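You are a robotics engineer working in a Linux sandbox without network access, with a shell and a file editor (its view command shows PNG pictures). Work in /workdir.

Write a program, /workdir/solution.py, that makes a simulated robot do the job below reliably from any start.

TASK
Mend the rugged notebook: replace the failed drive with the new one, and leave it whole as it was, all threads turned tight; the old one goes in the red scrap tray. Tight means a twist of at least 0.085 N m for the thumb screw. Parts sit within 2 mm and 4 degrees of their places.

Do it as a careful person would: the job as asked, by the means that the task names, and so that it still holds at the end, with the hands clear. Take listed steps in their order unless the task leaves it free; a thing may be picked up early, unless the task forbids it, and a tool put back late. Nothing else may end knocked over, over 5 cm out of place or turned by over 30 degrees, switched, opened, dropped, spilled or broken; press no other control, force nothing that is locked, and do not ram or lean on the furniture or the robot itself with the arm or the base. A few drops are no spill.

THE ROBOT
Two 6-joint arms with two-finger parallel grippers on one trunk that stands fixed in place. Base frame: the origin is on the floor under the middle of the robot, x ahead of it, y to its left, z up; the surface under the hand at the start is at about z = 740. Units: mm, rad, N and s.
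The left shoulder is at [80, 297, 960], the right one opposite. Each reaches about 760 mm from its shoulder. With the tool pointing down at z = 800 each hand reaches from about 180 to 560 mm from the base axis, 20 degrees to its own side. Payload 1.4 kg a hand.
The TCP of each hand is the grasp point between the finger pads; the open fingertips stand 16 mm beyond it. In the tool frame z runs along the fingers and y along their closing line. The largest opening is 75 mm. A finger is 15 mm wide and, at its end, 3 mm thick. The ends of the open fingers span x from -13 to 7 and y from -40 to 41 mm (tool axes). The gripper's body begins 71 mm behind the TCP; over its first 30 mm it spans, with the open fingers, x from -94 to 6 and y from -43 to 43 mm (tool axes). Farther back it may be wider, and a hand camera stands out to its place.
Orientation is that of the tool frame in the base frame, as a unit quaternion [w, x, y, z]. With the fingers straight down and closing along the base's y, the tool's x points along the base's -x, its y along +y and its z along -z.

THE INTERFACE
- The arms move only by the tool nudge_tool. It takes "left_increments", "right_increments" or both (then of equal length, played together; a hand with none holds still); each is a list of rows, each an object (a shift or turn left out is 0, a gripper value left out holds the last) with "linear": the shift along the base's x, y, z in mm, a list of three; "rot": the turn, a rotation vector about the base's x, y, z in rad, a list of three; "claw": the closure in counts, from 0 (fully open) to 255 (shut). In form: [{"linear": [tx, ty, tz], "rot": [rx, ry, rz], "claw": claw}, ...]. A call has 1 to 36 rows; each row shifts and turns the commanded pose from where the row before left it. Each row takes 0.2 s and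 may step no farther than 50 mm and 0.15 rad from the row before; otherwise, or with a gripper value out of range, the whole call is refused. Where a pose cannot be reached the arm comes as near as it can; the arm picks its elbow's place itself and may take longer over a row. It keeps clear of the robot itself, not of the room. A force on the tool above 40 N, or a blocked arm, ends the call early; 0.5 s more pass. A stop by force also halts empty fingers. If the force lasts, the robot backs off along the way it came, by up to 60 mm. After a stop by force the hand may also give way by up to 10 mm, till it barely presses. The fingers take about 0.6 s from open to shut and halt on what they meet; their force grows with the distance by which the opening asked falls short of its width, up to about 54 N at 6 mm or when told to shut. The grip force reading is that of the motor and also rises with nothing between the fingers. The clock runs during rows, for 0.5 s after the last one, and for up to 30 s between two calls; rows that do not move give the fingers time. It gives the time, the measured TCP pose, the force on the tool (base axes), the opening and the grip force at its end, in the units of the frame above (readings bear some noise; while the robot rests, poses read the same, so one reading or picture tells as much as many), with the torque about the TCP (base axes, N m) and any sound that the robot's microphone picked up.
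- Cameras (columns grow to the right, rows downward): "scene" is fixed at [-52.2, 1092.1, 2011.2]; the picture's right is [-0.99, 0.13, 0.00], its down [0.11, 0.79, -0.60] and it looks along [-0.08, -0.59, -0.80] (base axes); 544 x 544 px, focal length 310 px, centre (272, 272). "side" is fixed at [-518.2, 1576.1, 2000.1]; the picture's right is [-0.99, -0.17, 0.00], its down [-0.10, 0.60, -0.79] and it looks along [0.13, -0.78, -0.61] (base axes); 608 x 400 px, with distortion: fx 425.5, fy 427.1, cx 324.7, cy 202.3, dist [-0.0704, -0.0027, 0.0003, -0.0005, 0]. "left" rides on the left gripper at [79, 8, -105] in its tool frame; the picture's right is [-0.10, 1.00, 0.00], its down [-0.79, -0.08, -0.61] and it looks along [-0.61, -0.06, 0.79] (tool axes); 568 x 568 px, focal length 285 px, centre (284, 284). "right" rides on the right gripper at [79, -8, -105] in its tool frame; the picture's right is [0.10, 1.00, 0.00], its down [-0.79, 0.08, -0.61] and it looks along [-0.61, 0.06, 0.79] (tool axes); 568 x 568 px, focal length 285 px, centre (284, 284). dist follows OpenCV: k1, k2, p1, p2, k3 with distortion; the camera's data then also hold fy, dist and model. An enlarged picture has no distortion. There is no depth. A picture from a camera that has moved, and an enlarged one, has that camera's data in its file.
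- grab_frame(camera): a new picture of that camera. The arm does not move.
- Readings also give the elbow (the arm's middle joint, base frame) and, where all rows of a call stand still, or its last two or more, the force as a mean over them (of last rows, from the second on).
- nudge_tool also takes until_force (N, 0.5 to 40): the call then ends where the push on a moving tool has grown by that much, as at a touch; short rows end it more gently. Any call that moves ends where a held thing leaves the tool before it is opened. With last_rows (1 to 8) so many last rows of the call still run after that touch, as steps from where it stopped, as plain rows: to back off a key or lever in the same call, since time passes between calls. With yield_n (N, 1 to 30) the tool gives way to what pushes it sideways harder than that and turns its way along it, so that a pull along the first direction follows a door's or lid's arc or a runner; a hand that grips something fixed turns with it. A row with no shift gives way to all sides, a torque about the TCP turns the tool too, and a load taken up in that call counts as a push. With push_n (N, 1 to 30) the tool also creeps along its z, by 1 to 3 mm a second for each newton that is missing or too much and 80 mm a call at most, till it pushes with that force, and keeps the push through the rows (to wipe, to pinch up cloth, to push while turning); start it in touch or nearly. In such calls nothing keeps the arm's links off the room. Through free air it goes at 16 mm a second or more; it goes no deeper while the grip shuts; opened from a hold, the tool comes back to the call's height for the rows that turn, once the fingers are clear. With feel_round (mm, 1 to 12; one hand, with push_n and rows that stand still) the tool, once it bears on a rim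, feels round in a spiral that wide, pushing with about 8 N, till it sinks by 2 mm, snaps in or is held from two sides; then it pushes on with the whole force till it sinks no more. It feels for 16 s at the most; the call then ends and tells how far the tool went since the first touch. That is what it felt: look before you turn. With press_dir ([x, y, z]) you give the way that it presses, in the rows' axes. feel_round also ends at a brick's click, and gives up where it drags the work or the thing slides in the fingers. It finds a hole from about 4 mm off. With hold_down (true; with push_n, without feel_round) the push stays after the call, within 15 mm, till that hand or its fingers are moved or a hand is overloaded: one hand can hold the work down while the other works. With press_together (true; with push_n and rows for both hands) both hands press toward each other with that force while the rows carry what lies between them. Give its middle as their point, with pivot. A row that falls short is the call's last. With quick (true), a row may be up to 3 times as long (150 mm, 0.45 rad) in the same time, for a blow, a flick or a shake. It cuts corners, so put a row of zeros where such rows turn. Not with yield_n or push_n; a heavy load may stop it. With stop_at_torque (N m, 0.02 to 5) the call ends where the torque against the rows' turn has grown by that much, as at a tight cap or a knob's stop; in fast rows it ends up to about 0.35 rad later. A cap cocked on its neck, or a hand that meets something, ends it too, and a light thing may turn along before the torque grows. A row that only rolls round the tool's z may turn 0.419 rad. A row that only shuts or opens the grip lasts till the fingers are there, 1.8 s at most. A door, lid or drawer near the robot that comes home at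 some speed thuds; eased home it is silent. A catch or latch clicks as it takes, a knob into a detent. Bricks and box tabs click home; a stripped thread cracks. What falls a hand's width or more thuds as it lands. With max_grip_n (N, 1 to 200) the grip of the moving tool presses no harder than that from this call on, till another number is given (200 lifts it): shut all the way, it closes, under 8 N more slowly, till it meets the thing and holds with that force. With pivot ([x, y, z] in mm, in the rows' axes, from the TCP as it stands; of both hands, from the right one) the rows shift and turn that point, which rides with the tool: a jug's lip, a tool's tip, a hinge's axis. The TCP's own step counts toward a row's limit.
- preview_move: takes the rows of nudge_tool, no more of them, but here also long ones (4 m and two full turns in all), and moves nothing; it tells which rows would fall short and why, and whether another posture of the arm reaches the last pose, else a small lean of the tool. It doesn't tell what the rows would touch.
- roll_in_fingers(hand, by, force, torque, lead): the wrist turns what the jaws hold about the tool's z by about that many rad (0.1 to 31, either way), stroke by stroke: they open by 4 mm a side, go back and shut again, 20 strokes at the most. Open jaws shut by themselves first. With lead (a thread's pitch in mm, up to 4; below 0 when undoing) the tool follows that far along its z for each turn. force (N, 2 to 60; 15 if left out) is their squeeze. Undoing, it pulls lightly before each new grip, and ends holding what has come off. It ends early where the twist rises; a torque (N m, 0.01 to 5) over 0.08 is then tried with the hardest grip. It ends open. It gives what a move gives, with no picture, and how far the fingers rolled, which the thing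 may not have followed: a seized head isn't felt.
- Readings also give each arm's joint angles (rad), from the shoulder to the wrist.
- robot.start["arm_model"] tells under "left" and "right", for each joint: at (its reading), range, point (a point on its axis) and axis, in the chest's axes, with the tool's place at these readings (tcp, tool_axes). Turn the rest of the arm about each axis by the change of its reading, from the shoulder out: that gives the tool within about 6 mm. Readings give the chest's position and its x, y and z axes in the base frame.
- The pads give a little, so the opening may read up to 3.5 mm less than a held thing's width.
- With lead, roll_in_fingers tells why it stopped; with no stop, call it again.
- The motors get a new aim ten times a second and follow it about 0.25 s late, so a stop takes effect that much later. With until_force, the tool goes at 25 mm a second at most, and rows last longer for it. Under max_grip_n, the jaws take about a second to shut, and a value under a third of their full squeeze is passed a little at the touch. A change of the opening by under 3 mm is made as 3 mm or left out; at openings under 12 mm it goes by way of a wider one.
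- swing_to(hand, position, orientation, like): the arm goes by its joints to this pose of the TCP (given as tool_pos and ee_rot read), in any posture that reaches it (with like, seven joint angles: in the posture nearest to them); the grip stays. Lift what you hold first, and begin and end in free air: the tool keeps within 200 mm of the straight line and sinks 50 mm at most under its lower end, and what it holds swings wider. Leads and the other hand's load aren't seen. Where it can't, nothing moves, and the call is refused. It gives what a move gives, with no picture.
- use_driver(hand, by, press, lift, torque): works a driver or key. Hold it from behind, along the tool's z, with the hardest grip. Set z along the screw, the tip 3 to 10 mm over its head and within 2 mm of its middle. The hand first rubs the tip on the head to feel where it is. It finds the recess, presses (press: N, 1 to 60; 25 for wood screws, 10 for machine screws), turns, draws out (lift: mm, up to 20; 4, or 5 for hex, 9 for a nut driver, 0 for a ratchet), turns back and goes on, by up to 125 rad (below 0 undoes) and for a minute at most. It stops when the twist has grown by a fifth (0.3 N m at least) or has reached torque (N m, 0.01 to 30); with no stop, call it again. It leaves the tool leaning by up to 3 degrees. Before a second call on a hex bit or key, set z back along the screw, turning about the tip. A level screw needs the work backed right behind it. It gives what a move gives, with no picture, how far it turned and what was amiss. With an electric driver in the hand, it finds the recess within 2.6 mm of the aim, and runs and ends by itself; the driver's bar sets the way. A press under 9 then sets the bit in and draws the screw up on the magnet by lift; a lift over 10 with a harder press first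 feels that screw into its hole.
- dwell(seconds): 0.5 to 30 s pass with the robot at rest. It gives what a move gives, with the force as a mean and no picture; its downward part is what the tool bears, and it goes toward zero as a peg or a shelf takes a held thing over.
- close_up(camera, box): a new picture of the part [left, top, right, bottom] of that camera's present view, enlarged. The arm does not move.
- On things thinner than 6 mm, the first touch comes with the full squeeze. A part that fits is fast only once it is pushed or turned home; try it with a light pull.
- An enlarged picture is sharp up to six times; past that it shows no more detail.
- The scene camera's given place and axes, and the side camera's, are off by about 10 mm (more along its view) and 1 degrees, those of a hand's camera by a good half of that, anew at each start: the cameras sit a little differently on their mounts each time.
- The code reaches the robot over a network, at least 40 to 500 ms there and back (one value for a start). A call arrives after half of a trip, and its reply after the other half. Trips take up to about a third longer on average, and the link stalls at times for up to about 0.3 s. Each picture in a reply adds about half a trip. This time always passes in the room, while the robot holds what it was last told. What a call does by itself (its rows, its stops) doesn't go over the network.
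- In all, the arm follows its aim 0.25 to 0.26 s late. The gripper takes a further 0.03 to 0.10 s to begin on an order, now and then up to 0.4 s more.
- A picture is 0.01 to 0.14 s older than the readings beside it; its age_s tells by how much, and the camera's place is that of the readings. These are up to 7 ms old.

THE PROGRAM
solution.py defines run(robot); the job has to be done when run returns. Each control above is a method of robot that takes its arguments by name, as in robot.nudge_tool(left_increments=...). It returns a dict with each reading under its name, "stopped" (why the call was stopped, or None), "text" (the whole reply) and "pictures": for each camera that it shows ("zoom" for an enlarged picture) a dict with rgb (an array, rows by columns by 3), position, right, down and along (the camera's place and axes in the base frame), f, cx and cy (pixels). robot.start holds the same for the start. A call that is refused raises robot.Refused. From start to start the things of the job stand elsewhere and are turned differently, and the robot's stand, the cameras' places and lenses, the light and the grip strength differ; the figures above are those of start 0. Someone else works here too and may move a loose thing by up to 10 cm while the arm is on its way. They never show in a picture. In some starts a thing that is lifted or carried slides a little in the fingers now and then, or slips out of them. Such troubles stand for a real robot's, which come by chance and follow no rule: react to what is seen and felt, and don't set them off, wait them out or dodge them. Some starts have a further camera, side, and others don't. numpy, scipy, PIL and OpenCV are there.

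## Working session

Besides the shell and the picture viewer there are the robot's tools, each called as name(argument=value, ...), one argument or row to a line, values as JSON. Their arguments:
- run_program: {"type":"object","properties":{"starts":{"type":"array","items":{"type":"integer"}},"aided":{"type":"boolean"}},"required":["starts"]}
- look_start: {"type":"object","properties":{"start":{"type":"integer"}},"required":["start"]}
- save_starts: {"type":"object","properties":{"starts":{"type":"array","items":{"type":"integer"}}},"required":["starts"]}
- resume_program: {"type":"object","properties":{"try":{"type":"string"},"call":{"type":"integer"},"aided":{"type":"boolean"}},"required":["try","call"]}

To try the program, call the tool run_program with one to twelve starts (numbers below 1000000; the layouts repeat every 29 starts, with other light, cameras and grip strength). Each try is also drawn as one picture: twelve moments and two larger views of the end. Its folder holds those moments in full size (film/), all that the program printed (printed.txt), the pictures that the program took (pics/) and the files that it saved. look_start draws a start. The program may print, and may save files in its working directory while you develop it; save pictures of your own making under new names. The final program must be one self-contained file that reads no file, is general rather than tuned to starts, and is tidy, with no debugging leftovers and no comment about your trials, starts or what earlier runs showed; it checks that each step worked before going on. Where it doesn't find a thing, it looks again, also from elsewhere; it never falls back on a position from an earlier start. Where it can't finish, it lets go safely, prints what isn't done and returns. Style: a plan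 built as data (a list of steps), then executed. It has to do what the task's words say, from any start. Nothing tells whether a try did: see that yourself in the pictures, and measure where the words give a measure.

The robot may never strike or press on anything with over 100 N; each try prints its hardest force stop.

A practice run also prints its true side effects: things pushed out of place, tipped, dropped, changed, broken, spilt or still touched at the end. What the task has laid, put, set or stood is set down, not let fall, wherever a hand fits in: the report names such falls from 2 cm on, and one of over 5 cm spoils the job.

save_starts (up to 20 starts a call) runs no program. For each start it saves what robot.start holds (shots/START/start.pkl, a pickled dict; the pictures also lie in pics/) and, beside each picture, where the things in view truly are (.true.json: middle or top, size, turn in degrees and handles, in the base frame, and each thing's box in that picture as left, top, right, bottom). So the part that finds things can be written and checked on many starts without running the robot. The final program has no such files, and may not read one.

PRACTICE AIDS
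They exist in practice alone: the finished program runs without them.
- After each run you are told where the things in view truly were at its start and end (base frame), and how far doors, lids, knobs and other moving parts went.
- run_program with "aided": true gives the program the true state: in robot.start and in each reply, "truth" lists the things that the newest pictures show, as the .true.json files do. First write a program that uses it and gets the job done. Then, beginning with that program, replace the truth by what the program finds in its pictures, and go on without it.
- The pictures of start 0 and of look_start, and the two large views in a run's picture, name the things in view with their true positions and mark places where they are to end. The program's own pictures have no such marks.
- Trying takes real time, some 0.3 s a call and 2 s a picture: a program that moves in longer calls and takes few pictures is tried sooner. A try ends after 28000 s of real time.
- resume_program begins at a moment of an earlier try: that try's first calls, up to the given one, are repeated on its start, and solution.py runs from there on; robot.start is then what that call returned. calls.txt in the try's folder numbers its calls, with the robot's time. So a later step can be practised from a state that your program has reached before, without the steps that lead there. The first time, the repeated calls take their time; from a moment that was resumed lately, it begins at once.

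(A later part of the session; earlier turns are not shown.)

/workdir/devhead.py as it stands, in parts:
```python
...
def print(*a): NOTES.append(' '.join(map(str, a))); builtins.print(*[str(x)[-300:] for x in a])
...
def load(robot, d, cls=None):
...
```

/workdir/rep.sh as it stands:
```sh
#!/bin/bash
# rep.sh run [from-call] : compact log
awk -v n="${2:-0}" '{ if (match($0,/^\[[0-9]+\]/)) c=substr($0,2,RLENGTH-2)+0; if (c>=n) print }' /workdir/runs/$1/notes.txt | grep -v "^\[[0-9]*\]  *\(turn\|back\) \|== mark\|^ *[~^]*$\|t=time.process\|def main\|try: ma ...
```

View /workdir/runs/034_start5/film.png

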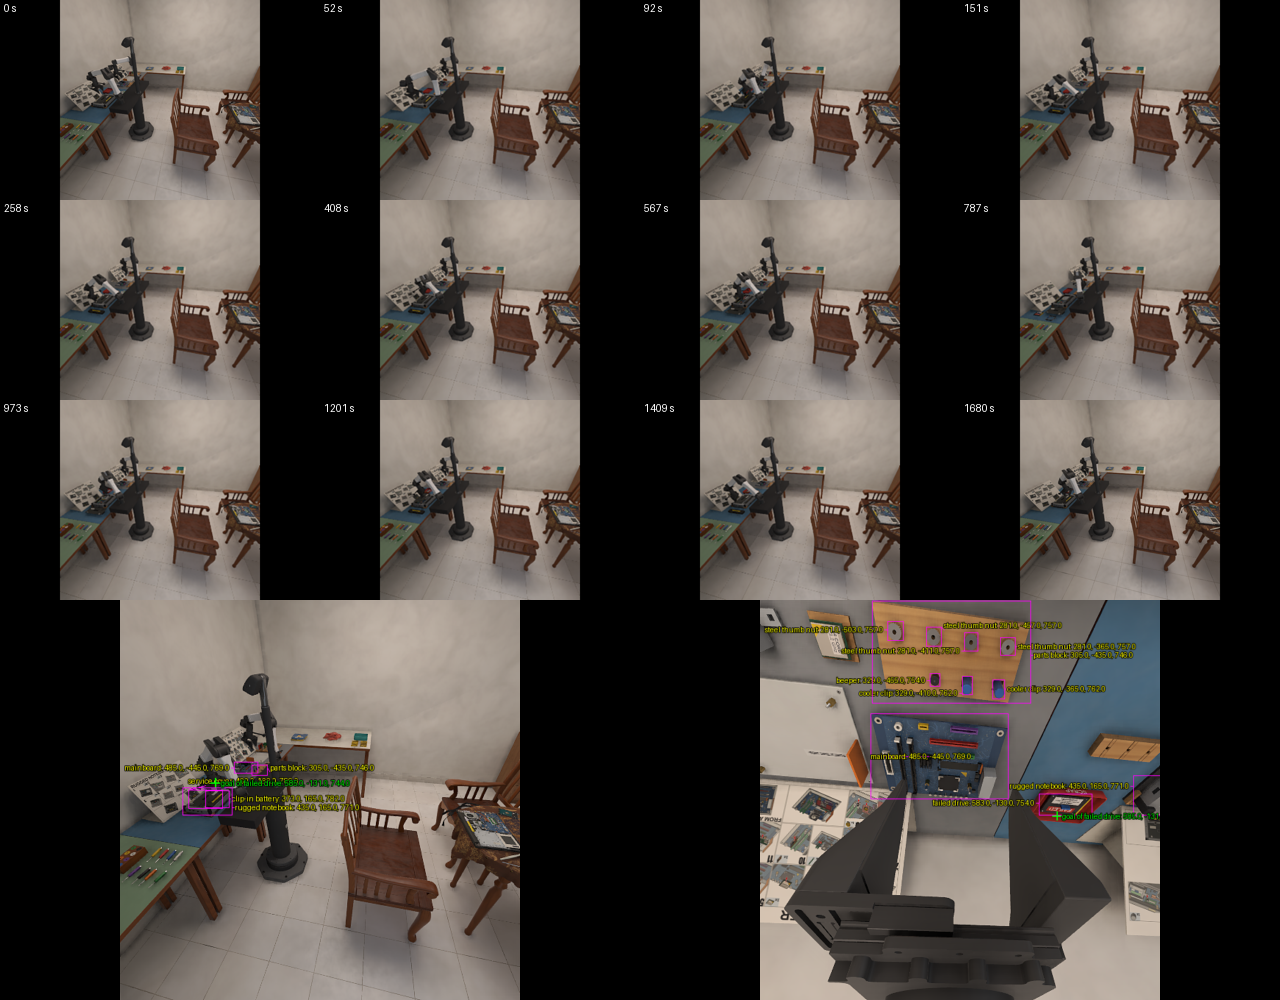

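```bash
cd /workdir && grep "####" runs/034_start5/notes.txt | cut -c1-75; ./rep.sh 034_start5 290 170 | grep -v "look\|guess\|back" | head -120
```

```text
[22] #### done 0 find the notebook cpu 3.69 time 46.20 [('service cover', [
[52] #### done 1 take out the battery cpu 2.68 time 113.90 [('service cover
[96] #### done 2 undo the cover's left screw cpu 2.95 time 281.50 [('servic
[141] #### done 3 undo the cover's right screw cpu 3.34 time 447.10 [('serv
[163] #### done 4 take off the cover cpu 2.53 time 490.50 [('steel caddy', 
[207] #### done 5 undo the caddy's screw cpu 3.30 time 654.20 [('steel cadd
[229] #### done 6 take off the caddy cpu 1.96 time 698.10 [('steel caddy', 
[258] #### done 7 take out the failed drive cpu 2.77 time 764.40 [('service
[261] #### done 8 find the new drive cpu 2.03 time 772.50 [('service cover'
[289] #### done 9 fit the new drive cpu 2.17 time 835.60 [('service cover',
[292] #### done 10 find the scrap tray cpu 1.70 time 843.20 [('service cove
[339] #### done 11 put the failed drive in the tray cpu 5.42 time 939.10 [(
[364] #### done 12 fit the caddy cpu 3.56 time 987.60 [('steel caddy', [460
[411] #### done 13 tighten the caddy's screw cpu 3.56 time 1175.00 [('steel
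[434] #### done 14 fit the cover cpu 3.47 time 1216.70 [('service cover', [
[490] #### done 15 tighten the cover's left screw cpu 2.98 time 1431.30 [('
[542] #### done 16 tighten the cover's right screw cpu 3.79 time 1621.70 [(
[574] #### done 17 fit the battery cpu 4.40 time 1679.80 [('service cover',
[292] #### done 10 find the scrap tray cpu 1.70 time 843.20 [(cover, [388, 417, 774], 0, 0), (drive, [461, 105, 771], -90, 0), (battery, [389, 425, 754], 0, 0), (failed d
[294] sites 331
[294] route old drive left 5.20 0.45 [288.32 -52.67   0.  ] -0.51
[304]   align 0.83 [ 0.02  0.11 -3.21  0.41 -0.48  0.13]
[305]   align 0.79 [ 0.14  0.14 -2.95  0.44 -0.5   0.13]
[306]   at grip [-1.62 -0.23 -0.94  0.    0.22  0.13] [-3.25 -0.94  2.53]
[307]   shut 4.10 [-1.61  0.13 -1.1   0.15  0.26  0.19]
[315]   put [ 0.12  0.41  0.34 -0.09  0.44  0.24] [ 0.85 -1.03  2.69]
[319] route old drive right 5.20 0.60 [0. 0. 4.] 0.00
[323]   without nb:0.74 old drive:0.82
[325]   without nb:0.61 old drive:0.80
[326]   align 0.86 [-0.46  0.43 -2.31 -0.11 -0.32  0.07]
[327]   at grip [-1.17 -0.86  0.19 -0.03  0.08  0.07] [ 0.61 -1.17  4.77]
[328]   shut 4.10 [-1.48 -0.75  0.13  0.02  0.19  0.02]
[335]   put [-2.19 -0.21 -2.33 -0.1   0.53  0.05] [-2.26 -0.46  0.74]
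[339] #### done 11 put the failed drive in the tray cpu 5.42 time 939.10 [(cover, [388, 417, 774], 0, 0), (drive, [461, 105, 771], -90, 0), (battery, [389, 425, 754], 0, 
[339] route caddy left 5 0.25 [ 26. -60.  21.] 0.00
[347]   align 0.87 [-0.6   0.07  2.33 -0.72 -0.7   0.04]
[348]   align 0.98 [-0.72  0.16  2.34 -0.7  -0.67  0.07]
[349]   at grip [ 0.71 -0.32 -0.65 -0.11 -0.01  0.01] [-0.27 -0.88  1.9 ]
[350]   shut 3.70 [ 0.46 -0.36 -0.68 -0.13  0.05 -0.09]
[354]   without nb:0.66 caddy:0.80 old drive:0.91 new drive:0.92
[356]   without nb:0.66 caddy:0.58 old drive:0.82 new drive:0.92
[356]   align 0.69 [-0.39 -0.51 -1.24  0.04  0.04 -0.03]
[358]   without nb:0.61 caddy:0.86 old drive:0.84 new drive:0.82
[358]   offset [-0.43  0.7   4.98  0.2   0.09 -0.09] [4.87 5.3  4.75 5.19]
[360]   without nb:0.59 caddy:0.93 old drive:0.83 new drive:0.96
[360]   offset [-0.21  0.25  0.33  0.12 -0.04 -0.01] [0.2  0.48 0.25 0.52]
[364]   without nb:0.77 caddy:0.95 old drive:0.96 new drive:0.89
[364]   offset [-0.2   0.09  0.08 -0.   -0.03  0.47] [0.06 0.05 0.1  0.09]
[364] #### done 12 fit the caddy cpu 3.56 time 987.60 [(steel caddy, [460, 119, 771], -89, 0), (cover, [388, 417, 774], 0, 0), (drive, [461, 105, 771], -90, 0), (battery,
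[364] stroke 0.25 1.19 -1.81
[367]   without nb:0.62 caddy:0.66 new drive:0.70 inner screw:1.00
[369]   screw [ 0.02 -0.    4.24  0.3  -0.14 -0.  ] [(S, [460, 173, 778], 137, 0), (S, [301, 468, 771], -136, 0)]
[371]   screwed 4.67 22 12.60 0.02 [-0.27  0.37 -2.  ]
[373]   screwed 4.33 22 12.60 0.03 [-0.15  0.38 -0.62]
[375]   screwed 4.00 22 12.90 0.05 [-0.07 -0.68 -0.05]
[377]   screwed 3.66 22 12.90 0.03 [-0.28 -0.5  -0.15]
[379]   screwed 3.33 22 12.60 0.02 [-0.13  0.33 -0.79]
[381]   screwed 2.99 22 12.60 0.06 [-0.35 -0.6  -0.74]
[383]   screwed 2.66 22 12.90 0.02 [-0.13  0.31 -1.25]
[385]   screwed 2.33 22 12.60 0.04 [-0.04  0.17 -0.59]
[387]   screwed 1.99 22 12.60 0.03 [ 0.06  0.68 -0.76]
[389]   screwed 1.66 22 12.90 0.07 [-0.02  0.19  0.36]
[391]   screwed 1.32 22 12.90 -0.02 [-0.45 -0.38 -0.27]
[393]   screwed 0.99 22 12.60 0.06 [-0.2   0.4   0.62]
[395]   screwed 0.66 22 12.60 0.07 [ 0.47  2.5  -0.99]
[397]   screwed 0.32 22 12.60 0.11 [ 0.42  3.49 -1.19]
[399]   screwed 0.00 22 12.60 0.08 [ 0.59  3.4  -1.01]
[401]   screwed 0.00 22 12.60 0.07 [ 0.67  3.3  -0.83]
[403]   screwed 0 200 12.20 0.20 [ 0.5   1.81 -0.22]
[405]   screwed 0 200 12.20 0.18 [ 0.28  2.53 -0.76]
[411]   without nb:0.66 caddy:0.72 new drive:0.82 inner screw:0.94
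[411]   screw [ 0.02  0.    0.21  0.25 -0.04 -0.  ] [(S, [460, 173, 773], 122, 0)]
[411] #### done 13 tighten the caddys screw cpu 3.56 time 1175.00 [(steel caddy, [460, 120, 771], -90, 0), (cover, [388, 417, 774], 0, 0), (drive, [460, 105, 771], -90, 0
[411] route cover left 11.60 0.25 [26.  0. 43.] 0.00
[417]   align 0.53 [ 0.23  0.2  -1.46  0.66  0.3   0.3 ]
[418]   at grip [ 0.4  -1.3  -0.11  0.02  0.04  0.14] [-0.12  0.51  2.88]
[419]   shut 11.20 [ 0.91 -1.13 -0.13  0.06 -0.09  0.14]
[426]   align 0.62 [ 0.02  0.56 -1.12 -0.06  0.11  0.06]
[428]   offset [-0.73  0.41  0.81  0.1   0.14 -0.06] [0.75 1.15 0.46 0.86]
[430]   offset [ 0.24  0.77 -0.33  0.27  0.02  0.06] [-0.86  0.26 -0.91  0.2 ]
[434]   without nb:0.96 cover:0.94 old drive:0.89
[434]   offset [-0.69  0.62 -0.02  0.01 -0.02  0.19] [-0.06 -0.02 -0.02  0.02]
[434] #### done 14 fit the cover cpu 3.47 time 1216.70 [(cover, [460, 166, 789], -90, 0), (drive, [461, 105, 771], -90, 0), (battery, [389, 425, 754], 0, 0), (failed driv
[434] stroke 0.25 1.40 -1.60
[439]   screw [ 0.17  0.15  4.14 -0.12  0.01 -0.  ] [(S, [510, 253, 791], 134, 0)]
[444]   screwed 4.67 22 12.90 0.05 [-0.04  1.21 -3.68]
[446]   screwed 4.33 22 12.90 -0.02 [ 0.52  0.46 -0.24]
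[448]   screwed 4.00 22 12.60 0.04 [ 0.2   0.19 -0.82]
[450]   screwed 3.66 22 12.60 0.09 [ 0.21 -0.12  0.03]
[452]   screwed 3.33 22 12.90 0.07 [ 0.14  0.96 -0.2 ]
[454]   screwed 2.99 22 12.60 0.04 [0.42 0.66 0.09]
[456]   screwed 2.66 22 12.60 0.05 [-0.04  0.38 -0.53]
[458]   screwed 2.33 22 12.60 0.01 [ 0.13  0.86 -0.44]
[460]   screwed 1.99 22 12.90 0.05 [0.61 0.59 0.3 ]
[462]   screwed 1.66 22 12.60 0.06 [-0.01  0.2  -0.64]
[464]   screwed 1.32 22 12.60 0.04 [ 0.01  0.08 -0.26]
[466]   screwed 0.99 22 12.90 0.06 [ 0.44  0.77 -0.54]
[468]   screwed 0.66 22 12.60 0.11 [ 0.1   0.78 -0.67]
[470]   screwed 0.32 22 12.60 0.05 [ 0.42  3.18 -1.01]
[472]   screwed 0.00 22 12.60 0.06 [ 0.32  3.09 -1.1 ]
[474]   screwed 0.00 22 12.60 0.01 [ 0.92  4.67 -0.78]
[476]   screwed 0 200 12.20 0.16 [ 0.18  1.   -0.8 ]
[478]   screwed 0 200 12.20 0.14 [ 0.46  2.88 -0.74]
[480]   screwed 0 200 12.20 0.11 [ 0.28  1.08 -0.5 ]
[482]   screwed 0 200 12.20 0.17 [-0.12  3.01 -0.9 ]
[484]   screwed 0 200 12.20 0.19 [ 0.13  3.01 -0.81]
[490]   screw [ 0.19  0.11 -0.09  0.17  0.13  0.  ] [(S, [510, 253, 786], 59, 0), (S, [511, 77, 791], 126, 0)]
[490] #### done 15 tighten the covers left screw cpu 2.98 time 1431.30 [(cover, [460, 166, 789], -90, 0), (drive, [461, 105, 771], -90, 0), (battery, [389, 425, 754], 0, 
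[490] stroke 0.25 1.04 -1.96
[495]   screw [-0.04 -0.02  3.53 -0.1  -0.08  0.  ] [(S, [511, 77, 791], 126, 0)]
[502]   screwed 4.61 22 12.60 0.03 [-0.16  0.43 -1.83]
[504]   screwed 4.27 22 12.60 0.05 [-0.28 -0.09  0.82]
[506]   screwed 3.94 22 12.90 0.05 [ 0.02  0.14 -0.82]
[508]   screwed 3.60 22 12.90 -0.01 [ 0.44  0.51 -0.51]
[510]   screwed 3.27 22 12.60 0.00 [ 0.19  0.84 -0.86]
[512]   screwed 2.94 22 12.60 0.01 [0.12 0.23 0.14]
[514]   screwed 2.60 22 12.90 0.03 [ 0.22  0.5  -1.72]
[516]   screwed 2.27 22 12.60 -0.01 [-0.09  0.41 -1.04]
[518]   screwed 1.93 22 12.60 0.01 [-0.27 -0.18 -0.26]
[520]   screwed 1.60 22 12.90 0.02 [ 0.1   0.31 -1.31]
[522]   screwed 1.26 22 12.90 0.02 [ 0.36  0.91 -0.9 ]
[524]   screwed 0.93 22 12.60 0.02 [ 0.41  0.84 -0.54]
[526]   screwed 0.60 22 12.90 0.09 [ 0.02 -0.37 -1.01]
[528]   screwed 0.26 22 12.90 0.10 [ 0.9   3.11 -1.63]
[530]   screwed 0.00 22 12.90 0.02 [ 1.89  3.88 -0.91]
[532]   screwed 0.00 22 12.90 0.05 [ 1.32  3.21 -1.38]
[534]   screwed 0 200 12.20 0.24 [-0.22  1.37 -1.09]
[536]   screwed 0 200 12.20 0.23 [ 1.01  2.72 -1.1 ]
[542]   without nb:0.76 cover:0.76 old drive:0.98 right screw:1.00
[542]   screw [-0.03  0.07 -0.55 -0.13 -0.2   0.  ] [(S, [511, 77, 786], 58, 0)]
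[542] #### done 16 tighten the covers right screw cpu 3.79 time 1621.70 [(cover, [460, 166, 789], -90, 0), (drive, [461, 105, 771], -90, 0), (battery, [389, 425, 754], 0,
[542] route battery left 51.60 0.25 [-72.1   0.   28. ] 0.00
[553]   align 0.64 [ 0.53  0.27 -0.78  0.45 -0.14  0.04]
[554]   at grip [-3.03 -2.46 -3.05 -0.29  0.45  0.21] [0.05 0.15 1.61]
[555]   shut 51.70 [-3.58 -1.42 -3.37  0.07  0.61  0.31]
[559]   without nb:0.90 cover:0.97 battery:0.88 old drive:0.93 right screw:1.00
[561]   without nb:0.84 cover:0.96 battery:0.92 right screw:1.00
[562]   align 0.64 [-0.01  0.33 -0.83  0.12  0.06  0.24]
```

```bash
cd /workdir && grep "####" runs/034_start0/notes.txt | cut -c1-60 | tail -5; ./rep.sh 034_start0 455 200 | grep -v "guess\|back" | head -100
```

```text
[391] #### done 12 fit the caddy cpu 4.77 time 1137.80 [('st
[450] #### done 13 tighten the caddy's screw cpu 4.05 time 1
[475] #### done 14 fit the cover cpu 4.03 time 1437.70 [('se
[546] #### done 15 tighten the cover's left screw cpu 3.83 t
[590] #### FAILED 16 tighten the cover's right screw cpu 5.9
[455] look nb:0.81 cover:0.85
[455]   align 0.83 [-0.35 -0.51 -2.16  0.31  0.07  0.06]
[456]   at grip [ 0.33 -0.49 -0.33 -0.14  0.23 -0.01] [0.23 0.21 3.97]
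[457]   shut 11.20 [ 1.12  0.26 -0.37  0.16  0.07  0.15]
[458] look nb:0.83 cover:0.87
[461] look nb:0.68 cover:0.94 tray:0.66
[463] look nb:0.53 cover:0.92 tray:0.62
[466]   align 0.44 [-0.38 -0.24  0.37  0.1  -0.03  0.02]
[467] look nb:0.56 cover:0.98 tray:0.61
[467]   align 0.42 [ 0.28 -0.34  0.04  0.01  0.25 -0.06]
[469] look nb:0.60 cover:0.94 tray:0.61
[469]   offset [ 0.69  0.45  0.99 -0.39 -0.31  0.42] [ 1.48 -0.15  2.14  0.51]
[471] look nb:0.60 cover:0.84 tray:0.46
[471]   offset [ 0.02  0.15 -0.39 -0.13 -0.02  0.05] [-0.15 -0.67 -0.11 -0.62]
[475] look nb:0.82 cover:0.83 old drive:0.81 tray:0.08
[475]   without nb:0.81 cover:0.84 old drive:0.92
[475]   offset [ 0.6   0.38  0.03 -0.01 -0.01  0.33] [0.03 0.01 0.05 0.03]
[475] #### done 14 fit the cover cpu 4.03 time 1437.70 [(cover, [562, 215, 789], -90, 0), (drive, [561, 155, 771], -90, 0), (battery, [488, 463, 754], 0, 0), (failed drive, [639, -67, 754], -78, 0), (
[475] stroke 0.65 1.21 -1.19
[478] look nb:0.71 cover:0.95 tray:0.00 left screw:0.65
[478]   without nb:0.72 cover:0.95 left screw:0.65
[480] look nb:0.92 cover:0.96 battery:0.92 left screw:0.78
[480]   screw [ 0.05  0.08  4.18  0.3  -0.88 -0.01] [(S, [611, 303, 791], 135, 0)]
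[488]   screwed 4.73 22 12.80 0.01 [ 0.33 -0.3  -2.63]
[490]   screwed 4.47 22 12.50 0.04 [0.   1.18 2.82]
[492]   screwed 4.20 22 12.80 0.02 [-0.37  0.66 -0.39]
[494]   screwed 3.93 22 12.50 0.04 [-0.3   1.17 -1.36]
[496]   screwed 3.66 22 12.80 0.06 [-0.18  0.78 -1.12]
[498]   screwed 3.40 22 12.80 0.06 [-0.13 -0.1  -2.03]
[500]   screwed 3.13 22 12.80 0.05 [ 0.22  0.29 -1.44]
[502]   screwed 2.86 22 12.80 -0.01 [-0.06  0.56 -0.59]
[504]   screwed 2.59 22 12.50 0.06 [-0.03  0.07 -0.34]
[506]   screwed 2.33 22 12.80 0.08 [-0.15  0.57 -1.97]
[508]   screwed 2.06 22 12.50 0.02 [-0.02  1.08 -1.59]
[510]   screwed 1.79 22 12.80 0.06 [-0.09  0.48 -1.62]
[512]   screwed 1.52 22 12.50 0.04 [-0.3   0.17 -0.63]
[514]   screwed 1.26 22 12.80 0.06 [-0.34  0.87 -2.  ]
[516]   screwed 0.99 22 12.80 0.03 [-0.3   0.97 -2.04]
[518]   screwed 0.72 22 12.50 0.07 [-0.96  2.46 -1.54]
[520]   screwed 0.45 22 12.80 0.07 [-1.17  3.46 -1.26]
[522]   screwed 0.19 22 12.80 0.07 [-0.81  2.27 -1.19]
[524]   screwed 0.00 22 12.80 0.07 [-2.14  4.97 -0.77]
[526]   screwed 0.00 22 12.50 0.18 [-1.77  4.23 -1.15]
[528]   screwed 0 200 12.20 0.03 [-1.08  2.51 -0.76]
[530]   screwed 0 200 12.20 0.15 [-1.26  2.75 -1.54]
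[532]   screwed 0 200 12.50 0.11 [-1.44  3.54 -0.97]
[534]   screwed 0 200 12.50 0.17 [-0.28  0.52 -1.08]
[536]   screwed 0 200 12.50 0.13 [-0.39  1.13 -0.76]
[538]   screwed 0 200 12.20 0.21 [-1.1   2.22 -1.04]
[540]   screwed 0 200 12.20 0.18 [-0.8   1.99 -0.85]
[544] look nb:0.72 cover:0.64 battery:0.96 left screw:0.93
[546] look nb:0.77 cover:0.94 tray:0.89 left screw:0.88
[546]   screw [ 0.27  0.15  0.11  0.42 -0.57 -0.01] [(S, [611, 303, 786], 44, 0), (S, [687, 140, 748], -67, 180)]
[546] #### done 15 tighten the covers left screw cpu 3.83 time 1718.40 [(cover, [561, 215, 789], -90, 0), (drive, [561, 155, 771], -90, 0), (battery, [488, 463, 754], 0, 0), (failed drive, [639, -67, 
[546] stroke 0.65 0.70 -1.30
[549] look nb:0.79 cover:0.86 old drive:0.54 tray:0.21 right screw:0.26
[549]   without nb:0.80 cover:0.86 old drive:0.59
[551] look nb:0.59 cover:0.77 battery:1.00 left screw:0.94 right screw:0.24
[551]   loosened nb:0.57 cover:0.78 battery:1.00 left screw:0.94 right screw:0.61
[551]   screw [-6.   -3.53 -3.38  0.08 -2.33 -0.27] [(S, [611, 303, 786], 44, 0)]
[553]   screwed 0.00 22 0.00 0.01 [ 0.47 -1.03 -2.69]
the fingers have missed the right screw
[554] EXTRA left hand out of reach, approached as far as the arm can:row 1 (row 1: the arm cant take that pose from this posture; short by 0 mm and 0.052 rad)
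the left hand has fallen short
[557] stroke 0.65 0.70 -1.30
[560] look nb:0.74 cover:0.72 old drive:0.80 tray:0.13 right screw:0.22
[560]   without nb:0.74 cover:0.74 old drive:0.81
[562] look nb:0.62 cover:0.76 battery:1.00 left screw:0.92 right screw:0.24
[562]   loosened nb:0.62 cover:0.77 battery:1.00 left screw:0.92 right screw:0.57
[562]   screw [-5.74 -5.58 -3.74  1.94 -2.06  0.02] [(S, [611, 303, 786], 44, 0)]
[568]   screwed 0.00 22 0.00 0.07 [ 0.2  -0.67 -3.16]
the fingers have missed the right screw
[571] stroke 0.65 0.70 -1.30
[574] look nb:0.78 cover:0.77 old drive:0.52 tray:0.11 right screw:0.17
[574]   without nb:0.79 cover:0.74 old drive:0.52
[576] look nb:0.59 cover:0.76 battery:1.00 left screw:0.96 right screw:0.24
[576]   loosened nb:0.58 cover:0.76 battery:1.00 left screw:0.96 right screw:0.65
[576]   screw [-6.06 -3.65 -3.11 -0.06 -2.25 -0.14] [(S, [611, 303, 786], 44, 0)]
[580]   screwed 0.00 22 0.00 0.06 [-1.72  0.86 -1.33]
the fingers have missed the right screw
[583] stroke 0.65 0.70 -1.30
[586] look nb:0.77 cover:0.73 old drive:0.53 tray:0.08 right screw:0.20
[586]   without nb:0.78 cover:0.71 old drive:0.50
[588] look nb:0.57 cover:0.78 battery:1.00 left screw:0.97 right screw:0.02
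[588]   loosened nb:0.58 cover:0.77 battery:1.00 left screw:0.97 right screw:0.65
[588]   screw [-5.98 -3.54 -3.4   0.14 -2.36 -0.25] [(S, [611, 303, 786], 44, 0)]
[590]   screwed 0.00 22 0.00 0.06 [ 0.12 -0.51 -3.41]
the fingers have missed the right screw
[590] #### FAILED 16 tighten the covers right screw cpu 5.95 time 1831.40 [(cover, [561, 215, 789], -90, 0), (drive, [561, 155, 771], -90, 0), (battery, [488, 463, 754], 0, 0), (failed drive, [639, -6
  File "solution.py", line 1414, in run
  File "solution.py", line 1408, in main
  File "solution.py", line 1407, in steps
    for k,(text,action,*args) in list(enumerate(PLAN))[first:stop]: step(job,k,text,action,*args)
  File "solution.py", line 1405, in step
    assert ok
AssertionError
```

```bash
cd /workdir && grep "####" runs/034_start13/notes.txt | cut -c1-60 | tail -3; ./rep.sh 034_start13 365 200 | grep -v "back" | head -40; cat show.py
```

```text
[336] #### done 11 put the failed drive in the tray cpu 5.96
[358] #### done 12 fit the caddy cpu 3.35 time 952.40 [('ste
[397] #### FAILED 13 tighten the caddy's screw cpu 16.19 tim
[368] guess notebook 0.38 [387.94 218.22 740.  ] 0.00 nb:0.71 cover:0.88 caddy:0.90 old drive:0.34 new drive:0.82 tray:0.07 inner screw:0.14 [-5.06  0.04  0.01 -0.    0.02  0.72]
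[368] guess notebook 0.23 [522.94 103.22 740.  ] 1.47 nb:0.13 cover:0.84 caddy:0.01 old drive:0.34 new drive:0.00 tray:0.19 inner screw:0.12 [-7.79  3.2  -0.01  0.   -0.01 -0.74]
[368] guess notebook 0.22 [237.94 218.22 740.  ] -3.14 nb:0.12 cover:0.88 caddy:0.00 old drive:0.34 tray:0.08 [ 1.91 -1.44  0.03 -0.   -0.02  0.71]
[368] stroke 0.25 1.28 -1.72
[371] look nb:0.71 caddy:0.70 new drive:0.81 tray:0.91 inner screw:0.27
[371]   without nb:0.70 caddy:0.70 new drive:0.81 tray:0.91
[373] look nb:0.67 cover:0.97 caddy:0.96 new drive:0.94 inner screw:0.15
[373]   loosened nb:0.65 cover:0.97 caddy:0.96 new drive:0.94 inner screw:0.30
[373]   without nb:0.67 cover:0.97 caddy:0.96 new drive:0.94
I dont see the inner screw where it should be
[375] guess notebook 0.38 [387.94 218.25 740.  ] 0.00 nb:0.72 cover:0.86 caddy:0.90 old drive:0.34 new drive:0.79 tray:0.09 inner screw:0.10 [-5.14  0.03  0.02  0.    0.02  0.71]
[375] guess notebook 0.23 [237.94 218.25 740.  ] -3.14 nb:0.13 cover:0.86 old drive:0.34 tray:0.09 [ 1.79 -1.54  0.03 -0.   -0.01  0.69]
[375] guess notebook 0.20 [512.94  93.25 740.  ] 1.36 nb:0.17 cover:0.81 caddy:0.00 old drive:0.35 tray:0.23 [-2.63  0.49 -0.01 -0.   -0.   -4.53]
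[375] stroke 0.25 1.28 -1.72
[378] look nb:0.72 caddy:0.68 new drive:0.85 tray:0.91 inner screw:0.33
[378]   without nb:0.71 caddy:0.68 new drive:0.81 tray:0.89
[380] look nb:0.68 cover:0.98 caddy:0.94 new drive:0.94 inner screw:0.09
[380]   loosened nb:0.68 cover:0.98 caddy:0.94 new drive:0.94 inner screw:0.19
[380]   without nb:0.70 cover:0.98 caddy:0.94 new drive:0.94
I dont see the inner screw where it should be
[382] guess notebook 0.38 [387.9  218.24 740.  ] 0.00 nb:0.74 cover:0.84 caddy:0.90 old drive:0.33 new drive:0.78 tray:0.10 inner screw:0.19 [-5.03  0.12  0.   -0.    0.02  0.65]
[382] guess notebook 0.23 [237.9  218.24 740.  ] -3.14 nb:0.12 cover:0.84 caddy:0.00 old drive:0.33 tray:0.10 [ 1.91 -1.47  0.03 -0.   -0.02  0.71]
[382] guess notebook 0.20 [517.9   93.24 740.  ] 1.36 nb:0.13 cover:0.80 caddy:0.00 old drive:0.35 tray:0.25 [-4.4   3.83 -0.01 -0.   -0.01 -1.15]
[382] stroke 0.25 1.28 -1.72
[385] look nb:0.70 caddy:0.68 new drive:0.74 tray:0.92 inner screw:0.22
[385]   without nb:0.70 caddy:0.69 new drive:0.74 tray:0.92
[387] look nb:0.65 cover:0.97 caddy:0.96 new drive:0.94 inner screw:0.00
[387]   loosened nb:0.65 cover:0.97 caddy:0.96 new drive:0.94 inner screw:0.30
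[387]   without nb:0.66 cover:0.97 caddy:0.96 new drive:0.94
I dont see the inner screw where it should be
[392] guess notebook 0.38 [387.89 218.32 740.  ] 0.00 nb:0.73 cover:0.83 caddy:0.89 old drive:0.34 new drive:0.73 tray:0.08 inner screw:0.19 [-5.03  0.13  0.    0.    0.02  0.67]
[392] guess notebook 0.24 [522.89 103.32 740.  ] 1.47 nb:0.13 cover:0.80 caddy:0.02 old drive:0.34 new drive:0.00 tray:0.20 inner screw:0.15 [-7.73  3.41 -0.02 -0.   -0.01 -1.06]
[392] guess notebook 0.23 [237.89 213.32 740.  ] -3.14 nb:0.12 cover:0.83 old drive:0.34 tray:0.09 [ 2.    3.26  0.04  0.   -0.02  0.76]
[392] stroke 0.25 1.28 -1.72
[395] look nb:0.73 caddy:0.69 new drive:0.69 tray:0.90 inner screw:0.22
[395]   without nb:0.73 caddy:0.69 new drive:0.70 tray:0.90
[397] look nb:0.67 cover:0.98 caddy:0.96 new drive:0.94 inner screw:0.07
[397]   loosened nb:0.67 cover:0.98 caddy:0.96 new drive:0.94 inner screw:0.30
[397]   without nb:0.69 cover:0.98 caddy:0.96 new drive:0.94
I dont see the inner screw where it should be
# show.py run n1 n2 ... : overlays after fitting
exec(open("/workdir/dev.py").read())
run=sys.argv[1]; L=runlog(run); ims=[]
for n in map(int,sys.argv[2:]):
    job,hand,v=getview(run,abs(n),L)
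    if n>0: print(n,_f(job.fit(hand,v)))
    im=overlay(job,hand,v,2,None if n>0 else [])[200:]; k=min(1,1700/1136/min(len(sys.argv)-2,3)); ims.append(cv2.resize(im,None,fx=k,fy=k,interpolation=cv2.INTER_AREA))
while len(ims)>3 and len(ims)%3: ims.append(ims[0]*0)
save(np.vstack([np.hstack(ims[i:i+3]) for i in range(0,len(ims),3)]))
```

```bash
cd /workdir && cat > scr.py <<'E'
import pickle,sys
L=pickle.load(open(f'/workdir/runs/{sys.argv[1]}/log.pkl','rb')); a,b=int(sys.argv[2]),int(sys.argv[3]); names=sys.argv[4:] or ['thumb screw','cover','caddy']
for n,k,kw,r in L['log']:
    if a<=n<=b and k=='grab_frame':
        print(n,kw['camera'][0],[(t['name'][-5:],*map(int,t['centre']),int(t['yaw']),t['tilt']) for t in r.get('truth',[]) if 'centre' in t and any(x in t['name'] for x in names)])
E
python scr.py 034_start0 140 200 'thumb screw' cover; python scr.py 034_start0 440 480 'thumb screw' cover; echo; python scr.py 034_start13 185 240 'thumb screw' caddy;  python scr.py 034_start13 330 366 'thumb screw' caddy
```

```text
163 l [('cover', 562, 214, 789, -90, 0), ('screw', 611, 303, 791, 135, 0), ('screw', 611, 127, 791, -93, 0)]
165 l [('cover', 562, 214, 789, -90, 0), ('screw', 611, 303, 791, 135, 0), ('screw', 611, 127, 791, -93, 0)]
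168 l [('cover', 562, 214, 789, -90, 0), ('screw', 611, 303, 791, 135, 0), ('screw', 611, 127, 791, -93, 0)]
170 l [('cover', 562, 214, 789, -90, 0), ('screw', 611, 303, 791, 135, 0), ('screw', 611, 127, 791, -93, 0)]
174 l [('cover', 561, 214, 789, -90, 0), ('screw', 611, 303, 791, 135, 0), ('screw', 611, 127, 791, -93, 0)]
178 l [('cover', 486, 450, 817, 0, 1), ('screw', 561, 223, 773, -90, 0), ('screw', 397, 500, 814, -139, 1), ('screw', 573, 501, 812, -2, 1)]
180 l [('cover', 487, 452, 799, 0, 0), ('screw', 561, 223, 773, -90, 0), ('screw', 399, 503, 796, -139, 0), ('screw', 575, 503, 796, -2, 0)]
185 l [('cover', 488, 453, 774, 0, 0), ('screw', 561, 223, 773, -90, 0), ('screw', 399, 503, 771, -139, 0), ('screw', 576, 504, 771, -2, 0)]
188 l [('cover', 488, 453, 774, 0, 0), ('screw', 561, 223, 773, -90, 0), ('screw', 399, 503, 771, -139, 0), ('screw', 576, 504, 771, -2, 0)]
190 l [('cover', 488, 453, 774, 0, 0), ('screw', 561, 223, 773, -90, 0), ('screw', 399, 503, 771, -139, 0), ('screw', 576, 504, 771, -2, 0)]
448 l [('cover', 488, 453, 774, 0, 0), ('screw', 561, 223, 773, 115, 0), ('screw', 399, 503, 771, -139, 0), ('screw', 576, 504, 771, -2, 0)]
450 l [('cover', 488, 453, 774, 0, 0), ('screw', 561, 223, 773, 115, 0)]
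453 l [('cover', 488, 453, 774, 0, 0), ('screw', 561, 223, 773, 115, 0), ('screw', 576, 504, 771, -2, 0)]
455 l [('cover', 488, 453, 774, 0, 0), ('screw', 576, 504, 771, -2, 0)]
458 l [('cover', 488, 452, 775, 0, 0), ('screw', 576, 503, 772, -2, 0)]
461 l [('cover', 556, 217, 812, -90, 1), ('screw', 607, 129, 807, -92, 1)]
463 l [('cover', 562, 215, 804, -91, 1), ('screw', 612, 126, 801, -92, 1)]
467 l [('cover', 561, 215, 798, -90, 0), ('screw', 611, 127, 795, -92, 0)]
469 l [('cover', 562, 215, 791, -90, 1), ('screw', 611, 303, 791, 135, 0), ('screw', 687, 140, 748, -67, 180)]
471 l [('cover', 561, 215, 789, -90, 0), ('screw', 687, 140, 748, -67, 180)]
475 l [('cover', 562, 215, 789, -90, 0), ('screw', 687, 140, 748, -67, 180)]
478 l [('cover', 562, 215, 789, -90, 0), ('screw', 611, 303, 791, 135, 0), ('screw', 687, 140, 748, -67, 180)]
480 l [('cover', 562, 215, 789, -90, 0), ('screw', 611, 303, 791, 135, 0)]

200 l [('caddy', 411, 169, 771, -90, 0), ('screw', 411, 223, 778, 138, 0), ('screw', 235, 500, 771, 59, 0), ('screw', 411, 501, 771, -141, 0)]
202 l [('caddy', 411, 169, 771, -90, 0), ('screw', 411, 223, 778, 138, 0), ('screw', 235, 500, 771, 59, 0), ('screw', 411, 501, 771, -141, 0)]
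204 l [('caddy', 411, 169, 771, -90, 0), ('screw', 411, 223, 778, 138, 0), ('screw', 235, 500, 771, 59, 0), ('screw', 411, 501, 771, -141, 0)]
207 l [('caddy', 411, 169, 771, -90, 0), ('screw', 411, 223, 778, 138, 0), ('screw', 235, 500, 771, 59, 0), ('screw', 411, 501, 771, -141, 0)]
209 l [('caddy', 411, 169, 771, -90, 0), ('screw', 411, 223, 778, 138, 0), ('screw', 235, 500, 771, 59, 0), ('screw', 411, 501, 771, -141, 0)]
212 l [('caddy', 411, 169, 772, -90, 0), ('screw', 411, 223, 778, 138, 0), ('screw', 235, 500, 771, 59, 0), ('screw', 411, 501, 771, -141, 0)]
216 l [('caddy', 311, 573, 795, 0, 1), ('screw', 258, 573, 796, -132, 1), ('screw', 235, 500, 771, 59, 0), ('screw', 411, 501, 771, -141, 0)]
218 l [('caddy', 311, 573, 775, 0, 1), ('screw', 257, 573, 776, -132, 1), ('screw', 235, 500, 771, 59, 0), ('screw', 411, 501, 771, -141, 0)]
223 l [('caddy', 310, 574, 751, 0, 0), ('screw', 257, 575, 753, -132, 0), ('screw', 235, 500, 771, 59, 0), ('screw', 411, 501, 771, -141, 0)]
225 l [('caddy', 310, 574, 751, 0, 0), ('screw', 257, 575, 753, -132, 0), ('screw', 235, 500, 771, 59, 0), ('screw', 411, 501, 771, -141, 0)]
227 l [('caddy', 310, 574, 751, 0, 0), ('screw', 257, 575, 753, -132, 0), ('screw', 235, 500, 771, 59, 0), ('screw', 411, 501, 771, -141, 0)]
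230 l [('screw', 235, 500, 771, 59, 0), ('screw', 411, 501, 771, -141, 0)]
232 l [('screw', 235, 500, 771, 59, 0), ('screw', 411, 501, 771, -141, 0)]
235 l [('screw', 235, 500, 771, 59, 0), ('screw', 411, 501, 771, -141, 0)]
238 r [('screw', 235, 500, 771, 59, 0), ('screw', 411, 501, 771, -141, 0)]
330 r [('screw', 411, 501, 771, -141, 0)]
336 r [('screw', 411, 501, 771, -141, 0)]
340 l [('caddy', 310, 574, 751, 0, 0), ('screw', 257, 575, 753, -132, 0), ('screw', 411, 501, 771, -141, 0)]
342 l [('caddy', 310, 574, 751, 0, 0), ('screw', 257, 575, 753, -132, 0), ('screw', 411, 501, 771, -141, 0)]
345 l [('caddy', 312, 575, 751, 0, 1), ('screw', 274, 576, 759, -93, 89), ('screw', 411, 501, 771, -141, 0)]
348 l [('caddy', 408, 171, 805, -91, 0), ('screw', 409, 208, 813, 177, 90), ('screw', 411, 501, 771, -141, 0)]
350 l [('caddy', 411, 169, 784, -90, 0), ('screw', 411, 207, 792, 177, 90), ('screw', 411, 501, 771, -141, 0)]
352 l [('caddy', 410, 170, 777, -90, 0), ('screw', 410, 208, 785, 178, 90), ('screw', 411, 501, 771, -141, 0)]
354 l [('caddy', 411, 169, 772, -90, 0), ('screw', 411, 207, 780, 178, 90), ('screw', 411, 501, 771, -141, 0)]
358 l [('caddy', 411, 169, 771, -90, 0), ('screw', 411, 207, 780, 178, 90), ('screw', 411, 501, 771, -141, 0)]
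361 l [('caddy', 411, 169, 771, -90, 0), ('screw', 411, 207, 780, 178, 90), ('screw', 411, 501, 771, -141, 0)]
363 l [('caddy', 411, 169, 771, -90, 0), ('screw', 411, 207, 780, 178, 90), ('screw', 235, 500, 771, 59, 0), ('screw', 411, 501, 771, -141, 0)]
```

```bash
cd /workdir && grep "####" runs/034_start9/notes.txt | cut -c1-60 | tail -3; grep -n "STOP" runs/034_start9/notes.txt | cut -c1-80; ./rep.sh 034_start9 322 170 | grep -v "back" | head -32; python scr.py 034_start9 300 365 'failed'
```

```text
[344] #### done 9 fit the new drive cpu 2.91 time 977.50 [('
[347] #### done 10 find the scrap tray cpu 1.53 time 985.90 
[406] #### FAILED 11 put the failed drive in the tray cpu 60
210:[259] STOP stopped in row 11 (left hand): the held thing left the tool; the 
295:[361] STOP stopped in row 15 (left hand): the held thing left the tool; the 
[323] look nb:0.59 new drive:0.85
[323]   offset [ 3.3  -1.69  6.18 -0.44 -0.67  0.18] [6.15 5.39 6.96 6.19]
[325] look nb:0.61 new drive:0.84
[331]   align 0.23 [ 0.06 -0.26 -0.32  0.11  0.13 -0.01]
[332] look nb:0.62 new drive:0.82
[332]   align 0.31 [-0.01 -0.32 -0.36  0.08  0.1  -0.06]
[334] look nb:0.67 new drive:0.86
[334]   offset [-0.39  0.19  1.29  0.06  0.09  0.06] [1.29 1.4  1.18 1.29]
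[336] look nb:0.66 new drive:0.87
[336]   offset [-0.35  0.25  1.27 -0.02 -0.19 -0.14] [1.17 1.13 1.4  1.37]
[337]   pressed 16 [-1.55  0.99 -1.21  0.19  0.13  0.16] [-3.77  2.04 16.06] 
[339] EXTRA heard:snap
[339]   pressed 24 [-2.45  1.58 -4.    0.28  0.24  0.05] [-1.29 -0.02 24.42] snap
[344] look nb:0.58 new drive:0.94
[344]   offset [ 0.18 -0.04  0.01 -0.01  0.03  0.15] [ 0.03  0.02 -0.   -0.01]
[344] #### done 9 fit the new drive cpu 2.91 time 977.50 [(cover, [426, 349, 774], 0, 0), (drive, [511, 55, 771], -90, 0), (battery, [426, 365, 754], 0, 0), (failed drive
[347] guess tray 0.65 [ 555.74 -178.41  740.  ] 3.04 nb:0.85 old drive:0.84 new drive:0.93 tray:0.83 [ 1.36  1.28 -0.   -0.    0.01  2.09]
[347] guess tray 0.65 [ 555.74 -178.41  740.  ] -0.10 nb:0.85 old drive:0.84 new drive:0.93 tray:0.83 [ 1.36  1.28 -0.   -0.    0.01  2.09]
[347] guess tray 0.52 [ 565.66 -155.26  740.  ] -1.68 nb:0.85 old drive:0.87 new drive:0.93 tray:0.53 [11.2  -4.68  0.01 -0.    0.01  1.82]
[347] #### done 10 find the scrap tray cpu 1.53 time 985.90 [(cover, [426, 349, 774], 0, 0), (drive, [511, 55, 771], -90, 0), (battery, [426, 365, 754], 0, 0), (failed dr
[349] sites 325
[349] route old drive left 22 0.45 [ 334.32 -106.47    0.  ] -1.52
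[353] look cover:0.33 old drive:0.97
[353]   without old drive:0.97
[355] look cover:0.61 old drive:0.96
[356]   align 0.48 [ 0.04  0.43 -0.74 -0.04 -0.22  0.  ]
[357]   at grip [-1.21 -0.39 -0.65 -0.21  0.14 -0.02] [1.38 0.07 2.43]
[358]   shut 21.00 [-1.24  0.64 -0.77 -0.17  0.13 -0.03]
[359] look cover:0.69 old drive:0.94
[361] STOP stopped in row 15 (left hand): the held thing left the tool; the commanded pose is now the measured one
stopped in row 15 (left hand): the held thing left the tool; the commanded pose is now the measured one
[366] guess old drive 1 [622.07 366.9  742.65] -0.02 nb:0.82 cover:0.69 caddy:0.90 old drive:0.02 new drive:0.93 tray:0.19 [-2.97 -2.8  -2.08  0.44  0.   -0.57]
300 r [('drive', 618, 378, 750, -90, 0)]
304 l [('drive', 618, 378, 750, -90, 0)]
306 l [('drive', 618, 378, 750, -90, 0)]
310 l [('drive', 618, 378, 750, -90, 0)]
313 l [('drive', 618, 378, 750, -90, 0)]
316 l [('drive', 618, 378, 750, -90, 0)]
318 l [('drive', 618, 378, 750, -90, 0)]
323 l [('drive', 618, 378, 750, -90, 0)]
325 l [('drive', 618, 378, 750, -90, 0)]
332 l [('drive', 618, 378, 750, -90, 0)]
334 l [('drive', 618, 378, 750, -90, 0)]
336 l [('drive', 618, 378, 750, -90, 0)]
344 l [('drive', 618, 378, 750, -90, 0)]
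347 r [('drive', 618, 378, 750, -90, 0)]
349 r [('drive', 618, 378, 750, -90, 0)]
353 l [('drive', 618, 378, 750, -90, 0)]
355 l [('drive', 618, 378, 750, -90, 0)]
359 l [('drive', 618, 379, 750, -90, 0)]
```

```bash
cd /workdir && ./rep.sh 034_start9 255 170 | grep -v "back\|guess" | head -50;  ./rep.sh 034_start9 255 170 | grep "guess" | head -5; python scr.py 034_start9 240 300 'failed' | cut -c1-60; python show.py 034_start9 -366 -368 -349
```

```text
[256] look nb:0.76
[258]   holding [-6.07 -3.19 -7.37 -0.76  0.98  0.32] [-0.41 -0.1  19.33]
[259] STOP stopped in row 11 (left hand): the held thing left the tool; the commanded pose is now the measured one
[259] EXTRA heard:pop
stopped in row 11 (left hand): the held thing left the tool; the commanded pose is now the measured one
[269] sites 166
[269] route old drive left 22 0.45 [621.6  366.99   0.  ] -0.02
[269]   offset [ 9.42 -5.94 -1.5  -1.95 -2.52 -0.25] [-1.36 -4.7   1.65 -1.7 ]
[272] look nb:0.62 old drive:0.97
[274] look nb:0.65 old drive:0.97
[275]   align 0.36 [ 0.26 -0.01 -0.96  0.24  0.01 -0.  ]
[276]   at grip [-0.09  0.29 -0.82 -0.06  0.09  0.04] [-0.15 -0.14  3.11]
[277]   shut 21.00 [-0.06  0.28 -0.82 -0.07  0.08  0.05]
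[278] look nb:0.59 old drive:0.96
[281] look nb:0.79
[283]   holding [-4.64 -5.69 -7.13 -1.44  1.11 -0.2 ] [ 0.1   0.4  18.46]
[284]   pulled [-3.35  2.06 57.33  0.62  1.    0.  ] [-0.48  0.31 -2.8 ]
[289] look cover:0.48 old drive:0.96
[291] look cover:0.35 old drive:0.93
[291]   without old drive:0.93
[293]   put [-0.24 -0.03 -1.48  0.01 -0.07 -0.01] [-4.17 -0.32  1.41]
[297] look cover:0.48 old drive:0.96
[297] #### done 7 take out the failed drive cpu 9.29 time 888.10 [(cover, [426, 349, 774], 0, 0), (drive, [347, -133, 750], -144, 0), (battery, [426, 365, 754], 0, 0), (f
[300] #### done 8 find the new drive cpu 2.22 time 896.50 [(cover, [426, 349, 774], 0, 0), (drive, [347, -133, 750], -144, 0), (battery, [426, 365, 754], 0, 0), (failed d
[300] route new drive left 22 0.25 [ 26. -60.  21.] 0.00
[304] look nb:1.00 new drive:0.86
[306] look new drive:0.82
[309]   align 0.74 [ 0.28 -0.48  1.68 -0.56 -0.83 -0.02]
[310] look new drive:0.86
[310]   align 0.69 [ 0.27 -0.36  1.88 -0.56 -0.78 -0.01]
[311]   at grip [-0.2  -0.22  0.4  -0.21  0.09 -0.03] [ 0.94 -0.57  2.63]
[312]   shut 21.00 [-0.47 -0.21  0.39 -0.18  0.11 -0.05]
[313] look new drive:0.86
[316] look nb:0.62 new drive:0.84
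[318] look nb:0.62 new drive:0.80
[321]   align 0.49 [ 0.36 -0.42 -0.13  0.1   0.11  0.04]
[323] look nb:0.59 new drive:0.85
[323]   offset [ 3.3  -1.69  6.18 -0.44 -0.67  0.18] [6.15 5.39 6.96 6.19]
[325] look nb:0.61 new drive:0.84
[331]   align 0.23 [ 0.06 -0.26 -0.32  0.11  0.13 -0.01]
[332] look nb:0.62 new drive:0.82
[332]   align 0.31 [-0.01 -0.32 -0.36  0.08  0.1  -0.06]
[334] look nb:0.67 new drive:0.86
[334]   offset [-0.39  0.19  1.29  0.06  0.09  0.06] [1.29 1.4  1.18 1.29]
[336] look nb:0.66 new drive:0.87
[336]   offset [-0.35  0.25  1.27 -0.02 -0.19 -0.14] [1.17 1.13 1.4  1.37]
[337]   pressed 16 [-1.55  0.99 -1.21  0.19  0.13  0.16] [-3.77  2.04 16.06] 
[339] EXTRA heard:snap
[339]   pressed 24 [-2.45  1.58 -4.    0.28  0.24  0.05] [-1.29 -0.02 24.42] snap
[344] look nb:0.58 new drive:0.94
[267] guess old drive 1 [507.91  45.4  764.26] -0.03 nb:0.80 cover:1.00 old drive:0.78 [ 4.08 -2.83  4.02 -0.03 -0.12  0.05]
[267] guess old drive 0.57 [504.44  47.68 786.  ] 0.00 nb:0.80 cover:1.00 old drive:0.78 [ 2.67 -2.07 -7.85  2.92  1.85 -0.57]
[267] guess old drive 0.45 [557.03  36.72 786.  ] -3.14 nb:0.78 cover:1.00 old drive:0.31 [-4.84  0.9  -1.92 -0.1  -2.88  0.37]
[267] guess old drive 0.43 [471.58  41.11 786.  ] -3.04 nb:0.76 cover:1.00 old drive:0.29 [-3.91  0.35  3.24 -0.5  -1.74 -5.84]
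[267] guess old drive 0.55 [513.21  43.3  770.  ] 0.00 nb:0.80 cover:1.00 old drive:0.79 [-1.49 -0.41 -0.85  0.2  -0.09 -1.23]
242 l []
244 l [('drive', 511, 55, 771, -90, 0)]
247 l [('drive', 511, 55, 771, -90, 0)]
249 l [('drive', 511, 55, 771, -90, 0)]
253 l [('drive', 511, 55, 771, -90, 0)]
256 r [('drive', 511, 55, 771, -90, 0)]
267 l [('drive', 515, 52, 777, -90, 0)]
269 l [('drive', 515, 52, 777, -90, 0)]
272 l [('drive', 515, 52, 777, -90, 0)]
274 l [('drive', 515, 52, 777, -90, 0)]
278 l [('drive', 515, 52, 777, -90, 0)]
281 r [('drive', 515, 52, 777, -90, 0)]
289 l [('drive', 613, 377, 791, -90, 1)]
291 l [('drive', 616, 377, 774, -90, 1)]
297 l [('drive', 618, 378, 750, -90, 0)]
300 r [('drive', 618, 378, 750, -90, 0)]
```

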